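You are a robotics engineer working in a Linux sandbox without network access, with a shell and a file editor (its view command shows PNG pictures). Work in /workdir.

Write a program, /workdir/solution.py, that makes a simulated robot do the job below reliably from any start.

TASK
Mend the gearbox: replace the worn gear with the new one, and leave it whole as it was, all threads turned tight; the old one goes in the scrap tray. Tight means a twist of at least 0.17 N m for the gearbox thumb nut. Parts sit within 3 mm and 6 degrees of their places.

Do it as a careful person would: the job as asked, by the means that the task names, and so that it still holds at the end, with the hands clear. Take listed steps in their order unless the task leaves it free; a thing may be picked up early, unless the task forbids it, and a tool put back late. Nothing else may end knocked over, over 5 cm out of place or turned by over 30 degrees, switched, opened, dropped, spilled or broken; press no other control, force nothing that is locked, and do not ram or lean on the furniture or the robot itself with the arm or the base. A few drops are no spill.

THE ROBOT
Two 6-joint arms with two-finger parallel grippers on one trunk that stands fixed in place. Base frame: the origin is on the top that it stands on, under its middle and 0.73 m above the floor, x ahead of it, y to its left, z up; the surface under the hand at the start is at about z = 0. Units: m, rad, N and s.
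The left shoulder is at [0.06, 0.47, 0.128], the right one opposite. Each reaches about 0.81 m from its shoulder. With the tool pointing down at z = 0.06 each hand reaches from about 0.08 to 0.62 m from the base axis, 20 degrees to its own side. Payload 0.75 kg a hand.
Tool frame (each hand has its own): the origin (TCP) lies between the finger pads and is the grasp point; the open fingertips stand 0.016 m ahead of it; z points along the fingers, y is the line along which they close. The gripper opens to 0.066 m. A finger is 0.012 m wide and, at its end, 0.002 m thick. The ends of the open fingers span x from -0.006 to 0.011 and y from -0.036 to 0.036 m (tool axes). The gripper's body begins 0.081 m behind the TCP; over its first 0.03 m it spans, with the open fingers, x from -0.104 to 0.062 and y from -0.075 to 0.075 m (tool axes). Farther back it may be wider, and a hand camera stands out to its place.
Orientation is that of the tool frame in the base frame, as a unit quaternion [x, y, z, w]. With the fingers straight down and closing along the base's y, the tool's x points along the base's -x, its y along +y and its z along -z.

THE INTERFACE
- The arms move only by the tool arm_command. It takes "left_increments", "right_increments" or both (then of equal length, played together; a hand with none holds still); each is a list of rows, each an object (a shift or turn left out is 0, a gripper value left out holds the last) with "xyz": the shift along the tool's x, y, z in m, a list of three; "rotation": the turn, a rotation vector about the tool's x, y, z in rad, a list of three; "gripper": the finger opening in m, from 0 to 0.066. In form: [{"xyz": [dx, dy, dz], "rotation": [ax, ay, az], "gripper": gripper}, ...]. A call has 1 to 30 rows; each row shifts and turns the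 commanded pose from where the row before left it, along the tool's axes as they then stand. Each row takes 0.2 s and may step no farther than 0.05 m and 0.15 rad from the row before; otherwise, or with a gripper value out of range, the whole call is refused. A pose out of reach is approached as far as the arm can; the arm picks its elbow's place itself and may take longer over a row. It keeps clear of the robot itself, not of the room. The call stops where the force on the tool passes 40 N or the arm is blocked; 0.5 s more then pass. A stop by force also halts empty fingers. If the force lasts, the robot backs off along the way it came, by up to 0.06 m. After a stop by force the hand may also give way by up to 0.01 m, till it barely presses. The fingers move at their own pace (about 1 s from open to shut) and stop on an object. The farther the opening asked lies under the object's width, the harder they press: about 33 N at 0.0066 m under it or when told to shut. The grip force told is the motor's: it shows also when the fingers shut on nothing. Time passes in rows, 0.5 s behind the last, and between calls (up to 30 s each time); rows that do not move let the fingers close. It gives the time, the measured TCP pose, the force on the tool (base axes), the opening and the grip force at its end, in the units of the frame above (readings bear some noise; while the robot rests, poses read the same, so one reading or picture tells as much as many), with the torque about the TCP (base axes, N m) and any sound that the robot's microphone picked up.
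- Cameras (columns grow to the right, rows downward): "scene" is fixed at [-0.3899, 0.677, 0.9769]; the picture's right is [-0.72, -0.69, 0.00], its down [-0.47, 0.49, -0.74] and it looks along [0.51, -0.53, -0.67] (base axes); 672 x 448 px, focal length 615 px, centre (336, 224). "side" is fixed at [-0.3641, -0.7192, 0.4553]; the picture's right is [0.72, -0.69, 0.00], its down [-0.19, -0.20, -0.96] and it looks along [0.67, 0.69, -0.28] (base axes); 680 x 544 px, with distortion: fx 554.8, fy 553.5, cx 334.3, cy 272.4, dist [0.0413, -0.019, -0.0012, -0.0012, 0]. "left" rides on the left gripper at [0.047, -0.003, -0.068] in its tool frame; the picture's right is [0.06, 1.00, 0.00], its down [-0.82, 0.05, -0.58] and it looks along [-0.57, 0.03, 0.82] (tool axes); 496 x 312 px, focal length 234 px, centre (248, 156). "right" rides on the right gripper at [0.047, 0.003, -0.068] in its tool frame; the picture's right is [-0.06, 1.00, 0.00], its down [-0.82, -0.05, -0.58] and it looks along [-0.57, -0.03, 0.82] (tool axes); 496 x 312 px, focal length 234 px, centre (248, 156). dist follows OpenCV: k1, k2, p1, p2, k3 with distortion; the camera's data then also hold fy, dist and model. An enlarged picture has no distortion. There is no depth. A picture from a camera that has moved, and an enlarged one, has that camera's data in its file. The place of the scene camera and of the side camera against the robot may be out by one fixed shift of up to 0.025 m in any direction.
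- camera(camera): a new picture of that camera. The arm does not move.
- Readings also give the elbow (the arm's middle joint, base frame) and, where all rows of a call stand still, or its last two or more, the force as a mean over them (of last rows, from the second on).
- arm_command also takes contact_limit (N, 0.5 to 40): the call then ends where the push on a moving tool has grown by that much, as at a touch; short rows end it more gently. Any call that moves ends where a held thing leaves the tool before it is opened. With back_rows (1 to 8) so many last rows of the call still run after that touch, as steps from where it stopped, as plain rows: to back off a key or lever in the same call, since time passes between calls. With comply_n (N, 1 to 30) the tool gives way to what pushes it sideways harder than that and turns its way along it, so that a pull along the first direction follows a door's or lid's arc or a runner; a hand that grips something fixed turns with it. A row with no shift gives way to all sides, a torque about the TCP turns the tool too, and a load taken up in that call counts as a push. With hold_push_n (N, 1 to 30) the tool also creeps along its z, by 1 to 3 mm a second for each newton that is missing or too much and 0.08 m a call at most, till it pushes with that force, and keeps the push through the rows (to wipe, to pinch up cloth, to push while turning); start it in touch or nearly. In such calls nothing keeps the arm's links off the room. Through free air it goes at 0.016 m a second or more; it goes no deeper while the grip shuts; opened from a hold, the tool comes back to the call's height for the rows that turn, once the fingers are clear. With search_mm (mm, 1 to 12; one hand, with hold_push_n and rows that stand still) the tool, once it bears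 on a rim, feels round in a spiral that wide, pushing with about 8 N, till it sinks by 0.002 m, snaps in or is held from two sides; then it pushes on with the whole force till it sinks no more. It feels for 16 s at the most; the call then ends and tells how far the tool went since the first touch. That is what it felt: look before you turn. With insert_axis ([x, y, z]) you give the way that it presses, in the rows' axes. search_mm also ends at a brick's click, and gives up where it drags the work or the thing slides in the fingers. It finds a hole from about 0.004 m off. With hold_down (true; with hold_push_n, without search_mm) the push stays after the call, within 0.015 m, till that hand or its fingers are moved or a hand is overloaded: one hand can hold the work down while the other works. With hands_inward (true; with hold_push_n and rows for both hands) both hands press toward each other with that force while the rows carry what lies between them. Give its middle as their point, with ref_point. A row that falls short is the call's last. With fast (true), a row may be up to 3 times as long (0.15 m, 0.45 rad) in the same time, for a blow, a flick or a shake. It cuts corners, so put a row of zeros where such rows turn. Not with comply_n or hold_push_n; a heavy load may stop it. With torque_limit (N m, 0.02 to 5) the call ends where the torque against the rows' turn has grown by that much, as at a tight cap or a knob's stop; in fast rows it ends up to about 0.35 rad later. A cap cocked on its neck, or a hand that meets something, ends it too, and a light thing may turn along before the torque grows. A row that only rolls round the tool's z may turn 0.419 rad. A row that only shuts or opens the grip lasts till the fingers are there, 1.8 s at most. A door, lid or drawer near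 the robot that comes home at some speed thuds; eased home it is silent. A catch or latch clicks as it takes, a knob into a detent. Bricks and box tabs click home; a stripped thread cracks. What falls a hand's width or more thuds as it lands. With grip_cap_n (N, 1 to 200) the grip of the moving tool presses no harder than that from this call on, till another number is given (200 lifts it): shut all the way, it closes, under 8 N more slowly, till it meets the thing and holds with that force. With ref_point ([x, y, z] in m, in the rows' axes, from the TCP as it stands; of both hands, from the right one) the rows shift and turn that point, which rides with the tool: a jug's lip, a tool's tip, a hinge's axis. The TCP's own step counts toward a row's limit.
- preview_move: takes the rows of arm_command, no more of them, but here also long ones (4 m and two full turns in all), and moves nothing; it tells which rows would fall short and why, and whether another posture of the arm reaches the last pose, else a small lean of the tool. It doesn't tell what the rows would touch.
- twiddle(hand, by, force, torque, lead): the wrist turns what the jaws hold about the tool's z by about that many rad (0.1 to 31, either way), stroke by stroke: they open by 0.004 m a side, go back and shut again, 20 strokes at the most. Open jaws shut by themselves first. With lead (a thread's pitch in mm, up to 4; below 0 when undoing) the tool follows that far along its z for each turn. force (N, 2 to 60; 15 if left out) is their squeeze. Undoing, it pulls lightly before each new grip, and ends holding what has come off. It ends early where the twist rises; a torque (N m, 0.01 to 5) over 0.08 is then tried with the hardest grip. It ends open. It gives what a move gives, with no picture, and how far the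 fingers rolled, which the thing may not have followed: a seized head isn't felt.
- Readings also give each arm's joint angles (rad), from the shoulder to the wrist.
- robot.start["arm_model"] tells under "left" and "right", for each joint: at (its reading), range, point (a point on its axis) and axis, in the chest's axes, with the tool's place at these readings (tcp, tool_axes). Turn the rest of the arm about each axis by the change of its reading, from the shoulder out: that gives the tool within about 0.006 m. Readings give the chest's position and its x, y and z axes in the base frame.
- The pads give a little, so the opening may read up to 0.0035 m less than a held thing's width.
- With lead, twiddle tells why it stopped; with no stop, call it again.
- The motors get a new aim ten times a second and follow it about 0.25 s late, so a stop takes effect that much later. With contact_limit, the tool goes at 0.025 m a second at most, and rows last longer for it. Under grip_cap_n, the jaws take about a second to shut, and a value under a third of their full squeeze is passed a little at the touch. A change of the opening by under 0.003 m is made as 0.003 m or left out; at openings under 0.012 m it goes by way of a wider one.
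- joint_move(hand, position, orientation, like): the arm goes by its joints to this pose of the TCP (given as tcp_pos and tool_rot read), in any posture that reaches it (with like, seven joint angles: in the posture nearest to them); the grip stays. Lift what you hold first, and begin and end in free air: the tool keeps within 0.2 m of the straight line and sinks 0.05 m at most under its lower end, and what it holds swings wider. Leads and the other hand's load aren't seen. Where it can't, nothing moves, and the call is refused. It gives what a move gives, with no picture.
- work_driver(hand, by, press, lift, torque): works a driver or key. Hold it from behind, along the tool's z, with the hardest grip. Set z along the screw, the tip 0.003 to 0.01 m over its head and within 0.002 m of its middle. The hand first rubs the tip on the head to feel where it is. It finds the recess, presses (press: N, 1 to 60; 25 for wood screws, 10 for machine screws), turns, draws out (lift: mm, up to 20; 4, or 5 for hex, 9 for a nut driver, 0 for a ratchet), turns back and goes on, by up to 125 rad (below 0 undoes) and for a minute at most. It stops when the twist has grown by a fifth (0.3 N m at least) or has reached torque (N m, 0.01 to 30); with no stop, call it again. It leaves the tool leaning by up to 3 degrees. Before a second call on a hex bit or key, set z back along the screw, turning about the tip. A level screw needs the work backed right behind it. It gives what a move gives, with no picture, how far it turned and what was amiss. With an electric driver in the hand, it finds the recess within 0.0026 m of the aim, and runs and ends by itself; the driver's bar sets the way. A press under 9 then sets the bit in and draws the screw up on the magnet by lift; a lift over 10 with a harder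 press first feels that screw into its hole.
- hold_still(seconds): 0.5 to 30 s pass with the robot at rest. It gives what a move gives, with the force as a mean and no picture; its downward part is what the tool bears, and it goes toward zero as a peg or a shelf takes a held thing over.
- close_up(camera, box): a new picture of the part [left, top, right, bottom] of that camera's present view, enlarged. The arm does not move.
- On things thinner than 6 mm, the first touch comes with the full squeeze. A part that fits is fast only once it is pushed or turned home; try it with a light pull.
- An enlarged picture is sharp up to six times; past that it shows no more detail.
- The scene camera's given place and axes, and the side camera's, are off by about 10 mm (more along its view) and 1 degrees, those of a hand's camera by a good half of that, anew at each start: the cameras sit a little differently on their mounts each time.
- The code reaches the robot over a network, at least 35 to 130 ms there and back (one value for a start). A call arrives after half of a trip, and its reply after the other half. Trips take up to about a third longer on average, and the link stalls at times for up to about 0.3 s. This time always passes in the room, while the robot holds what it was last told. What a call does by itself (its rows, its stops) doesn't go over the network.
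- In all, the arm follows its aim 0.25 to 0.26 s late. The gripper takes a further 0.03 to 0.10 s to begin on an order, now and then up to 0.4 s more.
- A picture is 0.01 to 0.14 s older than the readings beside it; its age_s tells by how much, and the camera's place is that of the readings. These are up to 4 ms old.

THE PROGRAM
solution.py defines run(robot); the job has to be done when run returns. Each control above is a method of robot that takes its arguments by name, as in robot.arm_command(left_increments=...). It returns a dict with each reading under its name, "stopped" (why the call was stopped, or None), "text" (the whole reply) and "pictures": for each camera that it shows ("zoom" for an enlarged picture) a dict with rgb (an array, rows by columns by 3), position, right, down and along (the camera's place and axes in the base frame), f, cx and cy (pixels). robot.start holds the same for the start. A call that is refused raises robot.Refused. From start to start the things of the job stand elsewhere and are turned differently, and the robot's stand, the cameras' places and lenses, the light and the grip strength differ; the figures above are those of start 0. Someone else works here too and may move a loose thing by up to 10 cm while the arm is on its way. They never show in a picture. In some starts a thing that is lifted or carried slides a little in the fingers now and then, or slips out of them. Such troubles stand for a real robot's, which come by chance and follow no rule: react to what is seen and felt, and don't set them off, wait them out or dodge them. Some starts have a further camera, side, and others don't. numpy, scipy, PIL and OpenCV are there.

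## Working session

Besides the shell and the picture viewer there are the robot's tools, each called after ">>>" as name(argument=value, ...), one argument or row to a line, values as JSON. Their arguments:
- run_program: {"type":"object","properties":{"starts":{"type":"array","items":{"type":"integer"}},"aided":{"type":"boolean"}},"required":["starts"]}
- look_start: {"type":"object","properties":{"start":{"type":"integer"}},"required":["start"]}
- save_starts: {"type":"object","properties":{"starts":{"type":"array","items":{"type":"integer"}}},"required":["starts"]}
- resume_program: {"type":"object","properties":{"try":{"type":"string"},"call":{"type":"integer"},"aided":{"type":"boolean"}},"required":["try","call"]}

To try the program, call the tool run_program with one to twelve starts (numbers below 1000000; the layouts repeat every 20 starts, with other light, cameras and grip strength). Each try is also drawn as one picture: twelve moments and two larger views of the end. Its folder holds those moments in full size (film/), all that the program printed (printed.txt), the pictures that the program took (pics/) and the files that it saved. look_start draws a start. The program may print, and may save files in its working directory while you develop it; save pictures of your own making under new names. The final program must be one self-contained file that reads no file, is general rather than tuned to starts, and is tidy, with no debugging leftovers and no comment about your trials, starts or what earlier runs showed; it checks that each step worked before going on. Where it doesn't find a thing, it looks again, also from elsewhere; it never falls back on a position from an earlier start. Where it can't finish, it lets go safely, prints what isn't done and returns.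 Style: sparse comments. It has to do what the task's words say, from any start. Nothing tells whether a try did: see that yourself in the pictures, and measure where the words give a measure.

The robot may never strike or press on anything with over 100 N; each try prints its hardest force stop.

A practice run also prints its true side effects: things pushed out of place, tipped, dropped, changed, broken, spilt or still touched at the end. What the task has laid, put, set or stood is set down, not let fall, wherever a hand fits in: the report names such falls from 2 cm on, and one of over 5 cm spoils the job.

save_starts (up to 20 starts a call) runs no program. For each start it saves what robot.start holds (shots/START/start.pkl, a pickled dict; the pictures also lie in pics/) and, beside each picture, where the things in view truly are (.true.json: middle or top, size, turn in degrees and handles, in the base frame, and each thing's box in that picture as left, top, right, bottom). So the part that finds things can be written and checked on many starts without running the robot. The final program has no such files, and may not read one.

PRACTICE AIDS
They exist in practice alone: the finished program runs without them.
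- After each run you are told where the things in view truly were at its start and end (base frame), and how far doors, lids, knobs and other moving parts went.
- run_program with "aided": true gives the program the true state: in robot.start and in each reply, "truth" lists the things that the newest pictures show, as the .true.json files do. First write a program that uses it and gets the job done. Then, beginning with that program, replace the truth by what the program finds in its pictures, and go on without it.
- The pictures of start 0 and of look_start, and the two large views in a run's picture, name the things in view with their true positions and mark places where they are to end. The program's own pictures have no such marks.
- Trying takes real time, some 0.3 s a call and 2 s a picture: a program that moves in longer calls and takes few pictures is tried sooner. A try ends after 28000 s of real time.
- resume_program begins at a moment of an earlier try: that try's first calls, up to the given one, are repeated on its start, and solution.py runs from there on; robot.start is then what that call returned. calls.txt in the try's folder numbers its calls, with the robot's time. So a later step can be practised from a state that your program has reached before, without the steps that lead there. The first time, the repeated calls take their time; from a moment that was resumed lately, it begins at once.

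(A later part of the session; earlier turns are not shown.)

>>> run_program(
  starts=[205,206,207,208,209,210,211,212,213,214,215,216],
  aided=true,
)

```text
start 205: the program ran to its end; ended at 536 s after 348 calls; force stops 0; side effects: none; picture: runs/035_start205/film.png
truly, at the start (base frame, m): output gear middle [0.175, -0.051, 0.048], turned -90.0 degrees; new gear middle [0.292, -0.212, 0.019], turned 25.0 degrees; middle gear middle [0.175, -0.015, 0.058], turned -90.0 degrees; bearing bridge middle [0.175, -0.015, 0.077], turned -90.0 degrees; gearbox thumb nut middle [0.175, 0.073, 0.089], turned -90.0 degrees; gearbox thumb nut middle [0.175, -0.103, 0.089], turned -90.0 degrees; worn gear middle [0.175, 0.021, 0.053], turned -90.0 degrees; scrap top [0.175, 0.163, 0.013], turned -90.0 degrees; gearbox leaflet middle [0.476, -0.034, 0.133], turned -91.0 degrees; gearbox board middle [0.21, -0.015, 0.005], turned -90.0 degrees; gearbox case middle [0.2, -0.015, 0.049], turned -90.0 degrees; scrap tray middle [0.175, 0.163, 0.02], turned -90.0 degrees; dust cloth middle [0.351, 0.374, 0.001], its own corners [[0.218, 0.51, 0.002], [0.214, 0.25, 0.001], [0.477, 0.243, 0.001], [0.48, 0.503, 0.002]], 100% lying open
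truly, at the end (base frame, m): output gear middle [0.175, -0.051, 0.048], turned -90.0 degrees; new gear middle [0.292, -0.212, 0.019], turned 25.0 degrees; middle gear middle [0.176, -0.009, 0.088], turned -93.0 degrees; bearing bridge middle [0.317, -0.016, 0.013], turned -90.0 degrees; gearbox thumb nut middle [0.285, 0.125, 0.018], turned -121.0 degrees; gearbox thumb nut middle [0.254, -0.155, 0.018], turned -84.0 degrees; worn gear middle [0.175, 0.021, 0.053], turned -90.0 degrees; scrap top [0.175, 0.163, 0.013], turned -90.0 degrees; dust cloth middle [0.351, 0.374, 0.001], its own corners [[0.218, 0.51, 0.002], [0.214, 0.25, 0.001], [0.477, 0.243, 0.001], [0.48, 0.503, 0.002]], 100% lying open; scrap tray middle [0.175, 0.163, 0.02], turned -90.0 degrees; gearbox leaflet middle [0.476, -0.034, 0.133], turned -91.0 degrees
Trying again: dropped on purpose
Trying again: dropped on purpose
Trying again: dropped on purpose
Trying again: the arm can't go that way
Trying again: the arm can't go that way
Trying again: the arm can't go that way
Trying again: the arm can't go that way
Trying again: the arm can't go that way
Trying again: the arm can't go that way
failed 1 off it went wrong too often

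start 206: the program ran to its end; ended at 834 s after 576 calls; force stops 0; side effects: none; picture: runs/035_start206/film.png
truly, at the start (base frame, m): output gear middle [0.325, -0.101, 0.048], turned -90.0 degrees; new gear middle [0.341, -0.283, 0.019], turned 44.0 degrees; middle gear middle [0.325, -0.065, 0.058], turned -90.0 degrees; bearing bridge middle [0.325, -0.065, 0.077], turned -90.0 degrees; gearbox thumb nut middle [0.325, 0.023, 0.089], turned -90.0 degrees; gearbox thumb nut middle [0.325, -0.153, 0.089], turned -90.0 degrees; worn gear middle [0.325, -0.029, 0.053], turned -90.0 degrees; scrap top [0.325, 0.113, 0.013], turned -90.0 degrees; scrap tray middle [0.325, 0.113, 0.02], turned -90.0 degrees; gearbox case middle [0.35, -0.065, 0.049], turned -90.0 degrees; gearbox board middle [0.36, -0.065, 0.005], turned -90.0 degrees; dust cloth middle [0.501, 0.324, 0.001], its own corners [[0.368, 0.46, 0.002], [0.364, 0.2, 0.001], [0.627, 0.193, 0.001], [0.63, 0.453, 0.002]], 100% lying open; gearbox leaflet middle [0.625, -0.057, 0.133], turned -90.0 degrees
truly, at the end (base frame, m): output gear middle [0.326, -0.102, 0.048], turned -90.0 degrees; new gear middle [0.342, -0.283, 0.019], turned 45.0 degrees; middle gear middle [0.326, -0.065, 0.058], turned -77.0 degrees; bearing bridge middle [0.426, -0.146, 0.013], turned -91.0 degrees; gearbox thumb nut middle [0.438, 0.101, 0.018], turned -125.0 degrees; gearbox thumb nut middle [0.365, -0.214, 0.018], turned -61.0 degrees; worn gear middle [0.326, -0.029, 0.053], turned -90.0 degrees; scrap top [0.325, 0.113, 0.013], turned -90.0 degrees; dust cloth middle [0.501, 0.324, 0.001], its own corners [[0.368, 0.46, 0.002], [0.364, 0.2, 0.001], [0.627, 0.193, 0.001], [0.63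, 0.453, 0.002]], 100% lying open; scrap tray middle [0.325, 0.113, 0.02], turned -90.0 degrees; gearbox case middle [0.351, -0.065, 0.049], turned -90.0 degrees; gearbox board middle [0.361, -0.065, 0.005], turned -90.0 degrees
Trying again: dropped on purpose
Trying again: dropped on purpose
Trying again: dropped on purpose
Trying again: dropped on purpose
Trying again: dropped on purpose
Trying again: dropped on purpose
Trying again: dropped on purpose
Trying again: dropped on purpose
all trials done

start 207: the program ran to its end; ended at 623 s after 436 calls; force stops 0; side effects: none; picture: runs/035_start207/film.png
truly, at the start (base frame, m): output gear middle [0.175, -0.151, 0.048], turned -90.0 degrees; new gear middle [0.325, -0.299, 0.019], turned -1.0 degrees; middle gear middle [0.175, -0.115, 0.058], turned -90.0 degrees; bearing bridge middle [0.175, -0.115, 0.077], turned -90.0 degrees; gearbox thumb nut middle [0.175, -0.027, 0.089], turned -90.0 degrees; gearbox thumb nut middle [0.175, -0.203, 0.089], turned -90.0 degrees; worn gear middle [0.175, -0.079, 0.053], turned -90.0 degrees; scrap top [0.175, 0.063, 0.013], turned -90.0 degrees; gearbox leaflet middle [0.482, -0.097, 0.133], turned -92.0 degrees; scrap tray middle [0.175, 0.063, 0.02], turned -90.0 degrees; gearbox case middle [0.2, -0.115, 0.049], turned -90.0 degrees; gearbox board middle [0.21, -0.115, 0.005], turned -90.0 degrees; dust cloth middle [0.351, 0.274, 0.001], its own corners [[0.218, 0.41, 0.002], [0.214, 0.15, 0.001], [0.477, 0.143, 0.001], [0.48, 0.403, 0.002]], 100% lying open
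truly, at the end (base frame, m): output gear middle [0.175, -0.151, 0.048], turned -90.0 degrees; new gear middle [0.325, -0.299, 0.019], turned -1.0 degrees; middle gear middle [0.305, 0.08, 0.024], turned -33.0 degrees; bearing bridge middle [0.328, -0.115, 0.013], turned -89.0 degrees; gearbox thumb nut middle [0.277, 0.014, 0.018], turned -108.0 degrees; gearbox thumb nut middle [0.279, -0.24, 0.018], turned -93.0 degrees; worn gear middle [0.175, -0.078, 0.053], turned -90.0 degrees; scrap top [0.175, 0.063, 0.013], turned -90.0 degrees; dust cloth middle [0.351, 0.274, 0.001], its own corners [[0.218, 0.41, 0.002], [0.214, 0.15, 0.001], [0.477, 0.143, 0.001], [0.48, 0.403, 0.002]], 100% lying open; gearbox leaflet middle [0.482, -0.097, 0.133], turned -92.0 degrees; gearbox board middle [0.21, -0.115, 0.005], turned -90.0 degrees; gearbox case middle [0.2, -0.115, 0.049], turned -90.0 degrees; scrap tray middle [0.175, 0.063, 0.02], turned -90.0 degrees
Trying again: dropped on purpose
Trying again: dropped on purpose
Trying again: the middle gear is not where it was
Trying again: dropped on purpose
Trying again: dropped on purpose
Trying again: dropped on purpose
Trying again: there is no room for the middle gear
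Trying again: there is no room for the middle gear
Trying again: there is no room for the middle gear
Trying again: there is no room for the middle gear
Trying again: there is no room for the middle gear
Trying again: there is no room for the middle gear
Trying again: there is no room for the middle gear
failed 2 on it went wrong too often

start 208: the program ran to its end; ended at 446 s after 285 calls; force stops 0; side effects: none; picture: runs/035_start208/film.png
truly, at the start (base frame, m): output gear middle [0.225, -0.101, 0.048], turned -90.0 degrees; new gear middle [0.341, -0.256, 0.019], turned 24.0 degrees; middle gear middle [0.225, -0.065, 0.058], turned -90.0 degrees; bearing bridge middle [0.225, -0.065, 0.077], turned -90.0 degrees; gearbox thumb nut middle [0.225, 0.023, 0.089], turned -90.0 degrees; gearbox thumb nut middle [0.225, -0.153, 0.089], turned -90.0 degrees; worn gear middle [0.225, -0.029, 0.053], turned -90.0 degrees; scrap top [0.225, 0.113, 0.013], turned -90.0 degrees; gearbox case middle [0.25, -0.065, 0.049], turned -90.0 degrees; gearbox board middle [0.26, -0.065, 0.005], turned -90.0 degrees; scrap tray middle [0.225, 0.113, 0.02], turned -90.0 degrees; gearbox leaflet middle [0.532, -0.063, 0.133], turned -91.0 degrees; dust cloth middle [0.401, 0.324, 0.001], its own corners [[0.268, 0.46, 0.002], [0.264, 0.2, 0.001], [0.527, 0.193, 0.001], [0.53, 0.453, 0.002]], 100% lying open
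truly, at the end (base frame, m): output gear middle [0.225, -0.101, 0.048], turned -90.0 degrees; new gear middle [0.341, -0.256, 0.019], turned 24.0 degrees; middle gear middle [0.069, 0.021, 0.015], turned 124.0 degrees; bearing bridge middle [0.365, -0.065, 0.013], turned -90.0 degrees; gearbox thumb nut middle [0.338, 0.072, 0.018], turned -122.0 degrees; gearbox thumb nut middle [0.146, -0.201, 0.018], turned -75.0 degrees; worn gear middle [0.225, -0.029, 0.053], turned -90.0 degrees; scrap top [0.225, 0.113, 0.013], turned -90.0 degrees; scrap tray middle [0.225, 0.113, 0.02], turned -90.0 degrees; gearbox case middle [0.25, -0.065, 0.049], turned -90.0 degrees; gearbox board middle [0.26, -0.065, 0.005], turned -90.0 degrees; dust cloth middle [0.401, 0.324, 0.001], its own corners [[0.268, 0.46, 0.002], [0.264, 0.2, 0.001], [0.527, 0.193, 0.001], [0.53, 0.453, 0.002]], 100% lying open; gearbox leaflet middle [0.532, -0.063, 0.133], turned -91.0 degrees
Trying again: dropped on purpose
Trying again: the hand does not get to its place
Trying again: the hand does not get to its place
Trying again: the hand does not get to its place
Trying again: the middle gear is not where it was
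Trying again: the arm can't go that way
Trying again: the arm can't go that way
failed 0 off it went wrong too often

start 209: the program ran to its end; ended at 1011 s after 703 calls; force stops 0; side effects: none; picture: runs/035_start209/film.png
truly, at the start (base frame, m): output gear middle [0.225, -0.101, 0.048], turned -90.0 degrees; new gear middle [0.375, -0.238, 0.019], turned -29.0 degrees; middle gear middle [0.225, -0.065, 0.058], turned -90.0 degrees; bearing bridge middle [0.225, -0.065, 0.077], turned -90.0 degrees; gearbox thumb nut middle [0.225, 0.023, 0.089], turned -90.0 degrees; gearbox thumb nut middle [0.225, -0.153, 0.089], turned -90.0 degrees; worn gear middle [0.225, -0.029, 0.053], turned -90.0 degrees; scrap top [0.225, 0.113, 0.013], turned -90.0 degrees; gearbox case middle [0.25, -0.065, 0.049], turned -90.0 degrees; scrap tray middle [0.225, 0.113, 0.02], turned -90.0 degrees; gearbox board middle [0.26, -0.065, 0.005], turned -90.0 degrees; gearbox leaflet middle [0.534, -0.078, 0.133], turned -91.0 degrees; dust cloth middle [0.401, 0.324, 0.001], its own corners [[0.268, 0.46, 0.002], [0.264, 0.2, 0.001], [0.527, 0.193, 0.001], [0.53, 0.453, 0.002]], 100% lying open
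truly, at the end (base frame, m): output gear middle [0.225, -0.101, 0.048], turned -91.0 degrees; new gear middle [0.375, -0.238, 0.019], turned -29.0 degrees; middle gear middle [0.225, -0.064, 0.058], turned 80.0 degrees; bearing bridge middle [0.369, -0.064, 0.013], turned -90.0 degrees; gearbox thumb nut middle [0.335, 0.075, 0.018], turned -126.0 degrees; gearbox thumb nut middle [0.306, -0.203, 0.018], turned -68.0 degrees; worn gear middle [0.225, -0.028, 0.053], turned -89.0 degrees; scrap top [0.225, 0.113, 0.013], turned -90.0 degrees; dust cloth middle [0.401, 0.324, 0.001], its own corners [[0.268, 0.46, 0.002], [0.264, 0.2, 0.001], [0.527, 0.193, 0.001], [0.53, 0.453, 0.002]], 100% lying open; scrap tray middle [0.225, 0.113, 0.02], turned -90.0 degrees; gearbox leaflet middle [0.534, -0.078, 0.133], turned -91.0 degrees; gearbox case middle [0.25, -0.065, 0.049], turned -90.0 degrees; gearbox board middle [0.26, -0.064, 0.005], turned -90.0 degrees
Trying again: dropped on purpose
Trying again: dropped on purpose
Trying again: dropped on purpose
Trying again: stopped in row 7 (right hand): the held thing left the tool
Trying again: dropped on purpose
Trying again: dropped on purpose
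Trying again: dropped on purpose
Trying again: dropped on purpose
Trying again: dropped on purpose
all trials done

start 210: the program ran to its end; ended at 534 s after 342 calls; force stops 0; side effects: none; picture: runs/035_start210/film.png
truly, at the start (base frame, m): output gear middle [0.325, -0.001, 0.048], turned -90.0 degrees; new gear middle [0.474, -0.16, 0.019], turned -100.0 degrees; middle gear middle [0.325, 0.035, 0.058], turned -90.0 degrees; bearing bridge middle [0.325, 0.035, 0.077], turned -90.0 degrees; gearbox thumb nut middle [0.325, 0.123, 0.089], turned -90.0 degrees; gearbox thumb nut middle [0.325, -0.053, 0.089], turned -90.0 degrees; worn gear middle [0.325, 0.071, 0.053], turned -90.0 degrees; scrap top [0.325, 0.213, 0.013], turned -90.0 degrees; gearbox case middle [0.35, 0.035, 0.049], turned -90.0 degrees; dust cloth middle [0.501, 0.424, 0.001], its own corners [[0.368, 0.56, 0.002], [0.364, 0.3, 0.001], [0.627, 0.293, 0.001], [0.63, 0.553, 0.002]], 100% lying open; gearbox board middle [0.36, 0.035, 0.005], turned -90.0 degrees; scrap tray middle [0.325, 0.213, 0.02], turned -90.0 degrees; gearbox leaflet middle [0.636, 0.058, 0.133], turned -90.0 degrees
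truly, at the end (base frame, m): output gear middle [0.325, -0.001, 0.048], turned -90.0 degrees; new gear middle [0.474, -0.16, 0.019], turned -100.0 degrees; middle gear middle [0.193, 0.04, 0.025], turned -74.0 degrees; bearing bridge middle [0.465, 0.125, 0.013], turned -90.0 degrees; gearbox thumb nut middle [0.238, 0.125, 0.018], turned -139.0 degrees; gearbox thumb nut middle [0.325, -0.112, 0.018], turned -87.0 degrees; worn gear middle [0.325, 0.071, 0.053], turned -90.0 degrees; scrap top [0.325, 0.213, 0.013], turned -90.0 degrees; dust cloth middle [0.501, 0.424, 0.001], its own corners [[0.368, 0.56, 0.002], [0.364, 0.3, 0.001], [0.627, 0.293, 0.001], [0.63, 0.553, 0.002]], 100% lying open; scrap tray middle [0.325, 0.213, 0.02], turned -90.0 degrees; gearbox case middle [0.35, 0.035, 0.049], turned -90.0 degrees; gearbox board middle [0.36, 0.035, 0.005], turned -90.0 degrees
Trying again: dropped on purpose
Trying again: dropped on purpose
Trying again: stopped in row 7 (left hand): the held thing left the tool
Trying again: dropped on purpose
Trying again: dropped on purpose
failed 1 on the middle gear is nowhere to be seen

start 211: the program ran to its end; ended at 618 s after 420 calls; force stops 0; side effects: none; picture: runs/035_start211/film.png
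truly, at the start (base frame, m): output gear middle [0.275, -0.201, 0.048], turned -90.0 degrees; new gear middle [0.424, -0.291, 0.019], turned 83.0 degrees; middle gear middle [0.275, -0.165, 0.058], turned -90.0 degrees; bearing bridge middle [0.275, -0.165, 0.077], turned -90.0 degrees; gearbox thumb nut middle [0.275, -0.077, 0.089], turned -90.0 degrees; gearbox thumb nut middle [0.275, -0.253, 0.089], turned -90.0 degrees; worn gear middle [0.275, -0.129, 0.053], turned -90.0 degrees; scrap top [0.275, 0.013, 0.013], turned -90.0 degrees; scrap tray middle [0.275, 0.013, 0.02], turned -90.0 degrees; gearbox case middle [0.3, -0.165, 0.049], turned -90.0 degrees; gearbox board middle [0.31, -0.165, 0.005], turned -90.0 degrees; dust cloth middle [0.451, 0.224, 0.001], its own corners [[0.318, 0.36, 0.002], [0.314, 0.1, 0.001], [0.577, 0.093, 0.001], [0.58, 0.353, 0.002]], 100% lying open; gearbox leaflet middle [0.579, -0.2, 0.133], turned -88.0 degrees
truly, at the end (base frame, m): output gear middle [0.275, -0.201, 0.048], turned -90.0 degrees; new gear middle [0.424, -0.291, 0.019], turned 83.0 degrees; middle gear middle [0.46, -0.163, 0.024], turned -118.0 degrees; bearing bridge middle [0.417, -0.135, 0.013], turned -90.0 degrees; gearbox thumb nut middle [0.356, -0.024, 0.018], turned -65.0 degrees; gearbox thumb nut middle [0.356, -0.304, 0.018], turned -50.0 degrees; worn gear middle [0.275, -0.129, 0.053], turned -90.0 degrees; scrap top [0.272, 0.014, 0.013], turned -91.0 degrees; dust cloth middle [0.451, 0.224, 0.001], its own corners [[0.318, 0.36, 0.002], [0.314, 0.1, 0.001], [0.577, 0.093, 0.001], [0.58, 0.353, 0.002]], 100% lying open; gearbox case middle [0.3, -0.165, 0.049], turned -90.0 degrees; gearbox board middle [0.31, -0.165, 0.005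], turned -90.0 degrees; gearbox leaflet middle [0.58, -0.2, 0.133], turned -88.0 degrees; scrap tray middle [0.272, 0.014, 0.02], turned -91.0 degrees
Trying again: dropped on purpose
Trying again: dropped on purpose
Trying again: dropped on purpose
Trying again: dropped on purpose
Trying again: dropped on purpose
failed 2 off the middle gear is nowhere to be seen

start 212: the program ran to its end; ended at 671 s after 441 calls; force stops 0; side effects: none; picture: runs/035_start212/film.png
truly, at the start (base frame, m): output gear middle [0.275, -0.051, 0.048], turned -90.0 degrees; new gear middle [0.35, -0.193, 0.019], turned 28.0 degrees; middle gear middle [0.275, -0.015, 0.058], turned -90.0 degrees; bearing bridge middle [0.275, -0.015, 0.077], turned -90.0 degrees; gearbox thumb nut middle [0.275, 0.073, 0.089], turned -90.0 degrees; gearbox thumb nut middle [0.275, -0.103, 0.089], turned -90.0 degrees; worn gear middle [0.275, 0.021, 0.053], turned -90.0 degrees; scrap top [0.275, 0.163, 0.013], turned -90.0 degrees; scrap tray middle [0.275, 0.163, 0.02], turned -90.0 degrees; gearbox case middle [0.3, -0.015, 0.049], turned -90.0 degrees; gearbox board middle [0.31, -0.015, 0.005], turned -90.0 degrees; dust cloth middle [0.451, 0.374, 0.001], its own corners [[0.318, 0.51, 0.002], [0.314, 0.25, 0.001], [0.577, 0.243, 0.001], [0.58, 0.503, 0.002]], 100% lying open; gearbox leaflet middle [0.574, 0.008, 0.133], turned -89.0 degrees
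truly, at the end (base frame, m): output gear middle [0.275, -0.051, 0.048], turned -90.0 degrees; new gear middle [0.35, -0.193, 0.019], turned 28.0 degrees; middle gear middle [-1.682, -2.205, -0.705], turned -129.0 degrees; bearing bridge middle [0.415, -0.054, 0.013], turned -90.0 degrees; gearbox thumb nut middle [0.384, 0.105, 0.018], turned -127.0 degrees; gearbox thumb nut middle [0.185, -0.153, 0.018], turned -70.0 degrees; worn gear middle [0.275, 0.022, 0.053], turned -90.0 degrees; scrap top [0.275, 0.163, 0.013], turned -90.0 degrees; dust cloth middle [0.451, 0.374, 0.001], its own corners [[0.318, 0.51, 0.002], [0.314, 0.25, 0.001], [0.577, 0.243, 0.001], [0.58, 0.503, 0.002]], 100% lying open; scrap tray middle [0.275, 0.163, 0.02], turned -90.0 degrees; gearbox case middle [0.3, -0.014, 0.049], turned -90.0 degrees; gearbox board middle [0.31, -0.014, 0.005], turned -90.0 degrees
Trying again: dropped on purpose
Trying again: dropped on purpose
Trying again: dropped on purpose
Trying again: dropped on purpose
Trying again: dropped on purpose
failed 2 off the middle gear is nowhere to be seen

start 213: the program ran to its end; ended at 741 s after 544 calls; force stops 0; side effects: none; picture: runs/035_start213/film.png
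truly, at the start (base frame, m): output gear middle [0.175, -0.101, 0.048], turned -90.0 degrees; new gear middle [0.305, -0.162, 0.019], turned -110.0 degrees; middle gear middle [0.175, -0.065, 0.058], turned -90.0 degrees; bearing bridge middle [0.175, -0.065, 0.077], turned -90.0 degrees; gearbox thumb nut middle [0.175, 0.023, 0.089], turned -90.0 degrees; gearbox thumb nut middle [0.175, -0.153, 0.089], turned -90.0 degrees; worn gear middle [0.175, -0.029, 0.053], turned -90.0 degrees; scrap top [0.175, 0.113, 0.013], turned -90.0 degrees; gearbox leaflet middle [0.48, -0.063, 0.133], turned -91.0 degrees; scrap tray middle [0.175, 0.113, 0.02], turned -90.0 degrees; dust cloth middle [0.351, 0.324, 0.001], its own corners [[0.218, 0.46, 0.002], [0.214, 0.2, 0.001], [0.477, 0.193, 0.001], [0.48, 0.453, 0.002]], 100% lying open; gearbox board middle [0.21, -0.065, 0.005], turned -90.0 degrees; gearbox case middle [0.2, -0.065, 0.049], turned -90.0 degrees
truly, at the end (base frame, m): output gear middle [0.175, -0.101, 0.048], turned -90.0 degrees; new gear middle [0.305, -0.162, 0.019], turned -110.0 degrees; middle gear middle [0.175, -0.065, 0.058], turned -93.0 degrees; bearing bridge middle [0.325, -0.005, 0.013], turned -90.0 degrees; gearbox thumb nut middle [0.284, 0.126, 0.018], turned -116.0 degrees; gearbox thumb nut middle [0.256, -0.204, 0.018], turned -82.0 degrees; worn gear middle [0.175, -0.029, 0.053], turned -90.0 degrees; scrap top [0.175, 0.113, 0.013], turned -90.0 degrees; dust cloth middle [0.351, 0.324, 0.001], its own corners [[0.218, 0.46, 0.002], [0.214, 0.2, 0.001], [0.477, 0.193, 0.001], [0.48, 0.453, 0.002]], 100% lying open; gearbox leaflet middle [0.48, -0.063, 0.133], turned -91.0 degrees; scrap tray middle [0.175, 0.113,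 0.02], turned -90.0 degrees; gearbox board middle [0.21, -0.065, 0.005], turned -90.0 degrees; gearbox case middle [0.2, -0.065, 0.049], turned -90.0 degrees
Trying again: dropped on purpose
Trying again: dropped on purpose
Trying again: dropped on purpose
Trying again: dropped on purpose
Trying again: dropped on purpose
Trying again: dropped on purpose
Trying again: dropped on purpose
Trying again: dropped on purpose
all trials done

start 214: the program ran to its end; ended at 351 s after 194 calls; force stops 0; side effects: gb idler on the floor; picture: runs/035_start214/film.png
truly, at the start (base frame, m): output gear middle [0.175, -0.151, 0.048], turned -90.0 degrees; new gear middle [0.292, -0.303, 0.019], turned 77.0 degrees; middle gear middle [0.175, -0.115, 0.058], turned -90.0 degrees; bearing bridge middle [0.175, -0.115, 0.077], turned -90.0 degrees; gearbox thumb nut middle [0.175, -0.027, 0.089], turned -90.0 degrees; gearbox thumb nut middle [0.175, -0.203, 0.089], turned -90.0 degrees; worn gear middle [0.175, -0.079, 0.053], turned -90.0 degrees; scrap top [0.175, 0.063, 0.013], turned -90.0 degrees; scrap tray middle [0.175, 0.063, 0.02], turned -90.0 degrees; gearbox leaflet middle [0.475, -0.113, 0.133], turned -90.0 degrees; gearbox case middle [0.2, -0.115, 0.049], turned -90.0 degrees; gearbox board middle [0.21, -0.115, 0.005], turned -90.0 degrees; dust cloth middle [0.351, 0.274, 0.001], its own corners [[0.218, 0.41, 0.002], [0.214, 0.15, 0.001], [0.477, 0.143, 0.001], [0.48, 0.403, 0.002]], 100% lying open
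truly, at the end (base frame, m): output gear middle [0.175, -0.15, 0.048], turned -90.0 degrees; new gear middle [0.292, -0.302, 0.019], turned 77.0 degrees; middle gear middle [-2.142, -1.381, -0.714], turned 8.0 degrees; bearing bridge middle [0.328, -0.113, 0.013], turned -90.0 degrees; gearbox thumb nut middle [0.288, 0.015, 0.018], turned -83.0 degrees; gearbox thumb nut middle [0.338, -0.263, 0.018], turned -76.0 degrees; worn gear middle [0.175, -0.077, 0.053], turned -90.0 degrees; scrap top [0.175, 0.064, 0.013], turned -90.0 degrees; dust cloth middle [0.351, 0.274, 0.001], its own corners [[0.218, 0.41, 0.002], [0.214, 0.15, 0.001], [0.477, 0.143, 0.001], [0.48, 0.403, 0.002]], 100% lying open; gearbox leaflet middle [0.475, -0.113, 0.133], turned -90.0 degrees; gearbox board middle [0.21, -0.114, 0.005], turned -90.0 degrees; gearbox case middle [0.2, -0.114, 0.049], turned -90.0 degrees; scrap tray middle [0.175, 0.064, 0.02], turned -90.0 degrees
Trying again: dropped on purpose
failed 0 off the middle gear is nowhere to be seen

start 215: the program ran to its end; ended at 903 s after 605 calls; force stops 0; side effects: none; picture: runs/035_start215/film.png
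truly, at the start (base frame, m): output gear middle [0.325, -0.051, 0.048], turned -90.0 degrees; new gear middle [0.445, -0.183, 0.019], turned 161.0 degrees; middle gear middle [0.325, -0.015, 0.058], turned -90.0 degrees; bearing bridge middle [0.325, -0.015, 0.077], turned -90.0 degrees; gearbox thumb nut middle [0.325, 0.073, 0.089], turned -90.0 degrees; gearbox thumb nut middle [0.325, -0.103, 0.089], turned -90.0 degrees; worn gear middle [0.325, 0.021, 0.053], turned -90.0 degrees; scrap top [0.325, 0.163, 0.013], turned -90.0 degrees; scrap tray middle [0.325, 0.163, 0.02], turned -90.0 degrees; gearbox case middle [0.35, -0.015, 0.049], turned -90.0 degrees; gearbox board middle [0.36, -0.015, 0.005], turned -90.0 degrees; gearbox leaflet middle [0.632, -0.03, 0.133], turned -89.0 degrees; dust cloth middle [0.501, 0.374, 0.001], its own corners [[0.368, 0.51, 0.002], [0.364, 0.25, 0.001], [0.627, 0.243, 0.001], [0.63, 0.503, 0.002]], 100% lying open
truly, at the end (base frame, m): output gear middle [0.325, -0.05, 0.048], turned -90.0 degrees; new gear middle [0.445, -0.182, 0.019], turned 161.0 degrees; middle gear middle [0.325, -0.014, 0.058], turned 89.0 degrees; bearing bridge middle [0.237, -0.013, 0.013], turned -90.0 degrees; gearbox thumb nut middle [0.436, 0.106, 0.018], turned -137.0 degrees; gearbox thumb nut middle [0.326, -0.163, 0.018], turned -63.0 degrees; worn gear middle [0.325, 0.022, 0.053], turned -90.0 degrees; scrap top [0.325, 0.163, 0.013], turned -90.0 degrees; dust cloth middle [0.501, 0.374, 0.001], its own corners [[0.368, 0.51, 0.002], [0.364, 0.25, 0.001], [0.627, 0.243, 0.001], [0.63, 0.503, 0.002]], 100% lying open; scrap tray middle [0.325, 0.163, 0.02], turned -90.0 degrees; gearbox case middle [0.35, -0.014, 0.049],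 turned -90.0 degrees; gearbox board middle [0.36, -0.014, 0.005], turned -90.0 degrees
Trying again: dropped on purpose
Trying again: dropped on purpose
Trying again: the middle gear is not where it was
Trying again: dropped on purpose
Trying again: dropped on purpose
Trying again: dropped on purpose
Trying again: dropped on purpose
Trying again: the middle gear slid in the fingers
Trying again: dropped on purpose
Trying again: dropped on purpose
all trials done

start 216: the program ran to its end; ended at 787 s after 573 calls; force stops 0; side effects: none; picture: runs/035_start216/film.png
truly, at the start (base frame, m): output gear middle [0.175, -0.051, 0.048], turned -90.0 degrees; new gear middle [0.25, -0.247, 0.016], turned -90.0 degrees; middle gear middle [0.175, -0.015, 0.058], turned -90.0 degrees; bearing bridge middle [0.175, -0.015, 0.077], turned -90.0 degrees; gearbox thumb nut middle [0.175, 0.073, 0.089], turned -90.0 degrees; gearbox thumb nut middle [0.175, -0.103, 0.089], turned -90.0 degrees; worn gear middle [0.175, 0.021, 0.053], turned -90.0 degrees; scrap top [0.175, 0.163, 0.013], turned -90.0 degrees; gearbox leaflet middle [0.478, -0.004, 0.133], turned -91.0 degrees; gearbox case middle [0.2, -0.015, 0.049], turned -90.0 degrees; gearbox board middle [0.21, -0.015, 0.005], turned -90.0 degrees; scrap tray middle [0.175, 0.163, 0.02], turned -90.0 degrees; dust cloth middle [0.351, 0.374, 0.001], its own corners [[0.218, 0.51, 0.002], [0.214, 0.25, 0.001], [0.477, 0.243, 0.001], [0.48, 0.503, 0.002]], 100% lying open
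truly, at the end (base frame, m): output gear middle [0.175, -0.051, 0.048], turned -90.0 degrees; new gear middle [0.27, -0.264, 0.01], turned -103.0 degrees; middle gear middle [0.175, -0.015, 0.058], turned -162.0 degrees; bearing bridge middle [0.28, -0.093, 0.013], turned -91.0 degrees; gearbox thumb nut middle [0.274, 0.107, 0.018], turned -114.0 degrees; gearbox thumb nut middle [0.121, -0.216, 0.018], turned -80.0 degrees; worn gear middle [0.175, 0.021, 0.053], turned -90.0 degrees; scrap top [0.175, 0.163, 0.013], turned -90.0 degrees; dust cloth middle [0.351, 0.374, 0.001], its own corners [[0.218, 0.51, 0.002], [0.214, 0.25, 0.001], [0.477, 0.243, 0.001], [0.48, 0.503, 0.002]], 100% lying open; scrap tray middle [0.175, 0.163, 0.02], turned -90.0 degrees; gearbox leaflet middle [0.478, -0.004, 0.133], turned -91.0 degrees
Trying again: dropped on purpose
Trying again: dropped on purpose
Trying again: dropped on purpose
Trying again: dropped on purpose
Trying again: dropped on purpose
Trying again: dropped on purpose
Trying again: dropped on purpose
Trying again: dropped on purpose
all trials done
```

```bash
cd /workdir; ls; ls dev; wc -l dev/*.py; ls runs | tail -30
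```

```text
dev
pics
runs
shots
solution.py
start0
view
__pycache__
a1.py
ana.py
arm.py
arm_v1.py
build.py
cogfit.py
devlog.py
drops.py
dv.py
ed.py
fcheck.py
final_032.py
fing.py
fingers.pkl
fric.py
fstat.py
ftest.py
ftest2.py
gb.py
gearviews.pkl
harness.py
jd.py
jdata.py
job.py
job0.py
jstudy.py
kit.py
lib0.py
mock.py
mos.py
moves.py
nutfit.py
nuttest.py
off.py
old
shapes0.py
slips.py
summ.py
t2.py
t3.py
t4.py
t_find.py
tab.py
vis.py
     9 dev/a1.py
    28 dev/ana.py
   339 dev/arm.py
   217 dev/arm_v1.py
    31 dev/build.py
    52 dev/cogfit.py
    50 dev/devlog.py
    41 dev/drops.py
    15 dev/dv.py
     6 dev/ed.py
    23 dev/fcheck.py
  1587 dev/final_032.py
    71 dev/fing.py
    22 dev/fric.py
    27 dev/fstat.py
    18 dev/ftest.py
    24 dev/ftest2.py
    69 dev/gb.py
    27 dev/harness.py
    23 dev/jd.py
    26 dev/jdata.py
   769 dev/job.py
    74 dev/job0.py
    27 dev/jstudy.py
   119 dev/kit.py
    69 dev/lib0.py
    68 dev/mock.py
    14 dev/mos.py
    20 dev/moves.py
    24 dev/nutfit.py
    22 dev/nuttest.py
    16 dev/off.py
    12 dev/shapes0.py
    11 dev/slips.py
    23 dev/summ.py
    16 dev/t2.py
    20 dev/t3.py
    11 dev/t4.py
    14 dev/t_find.py
     9 dev/tab.py
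   446 dev/vis.py
  4489 total
031_start196
031_start197
031_start198
031_start199
032_start400
032_start401
032_start402
032_start403
032_start404
032_start405
032_start406
032_start407
032_start408
032_start409
032_start410
032_start411
033_start189
034_start189
035_start205
035_start206
035_start207
035_start208
035_start209
035_start210
035_start211
035_start212
035_start213
035_start214
035_start215
035_start216
```

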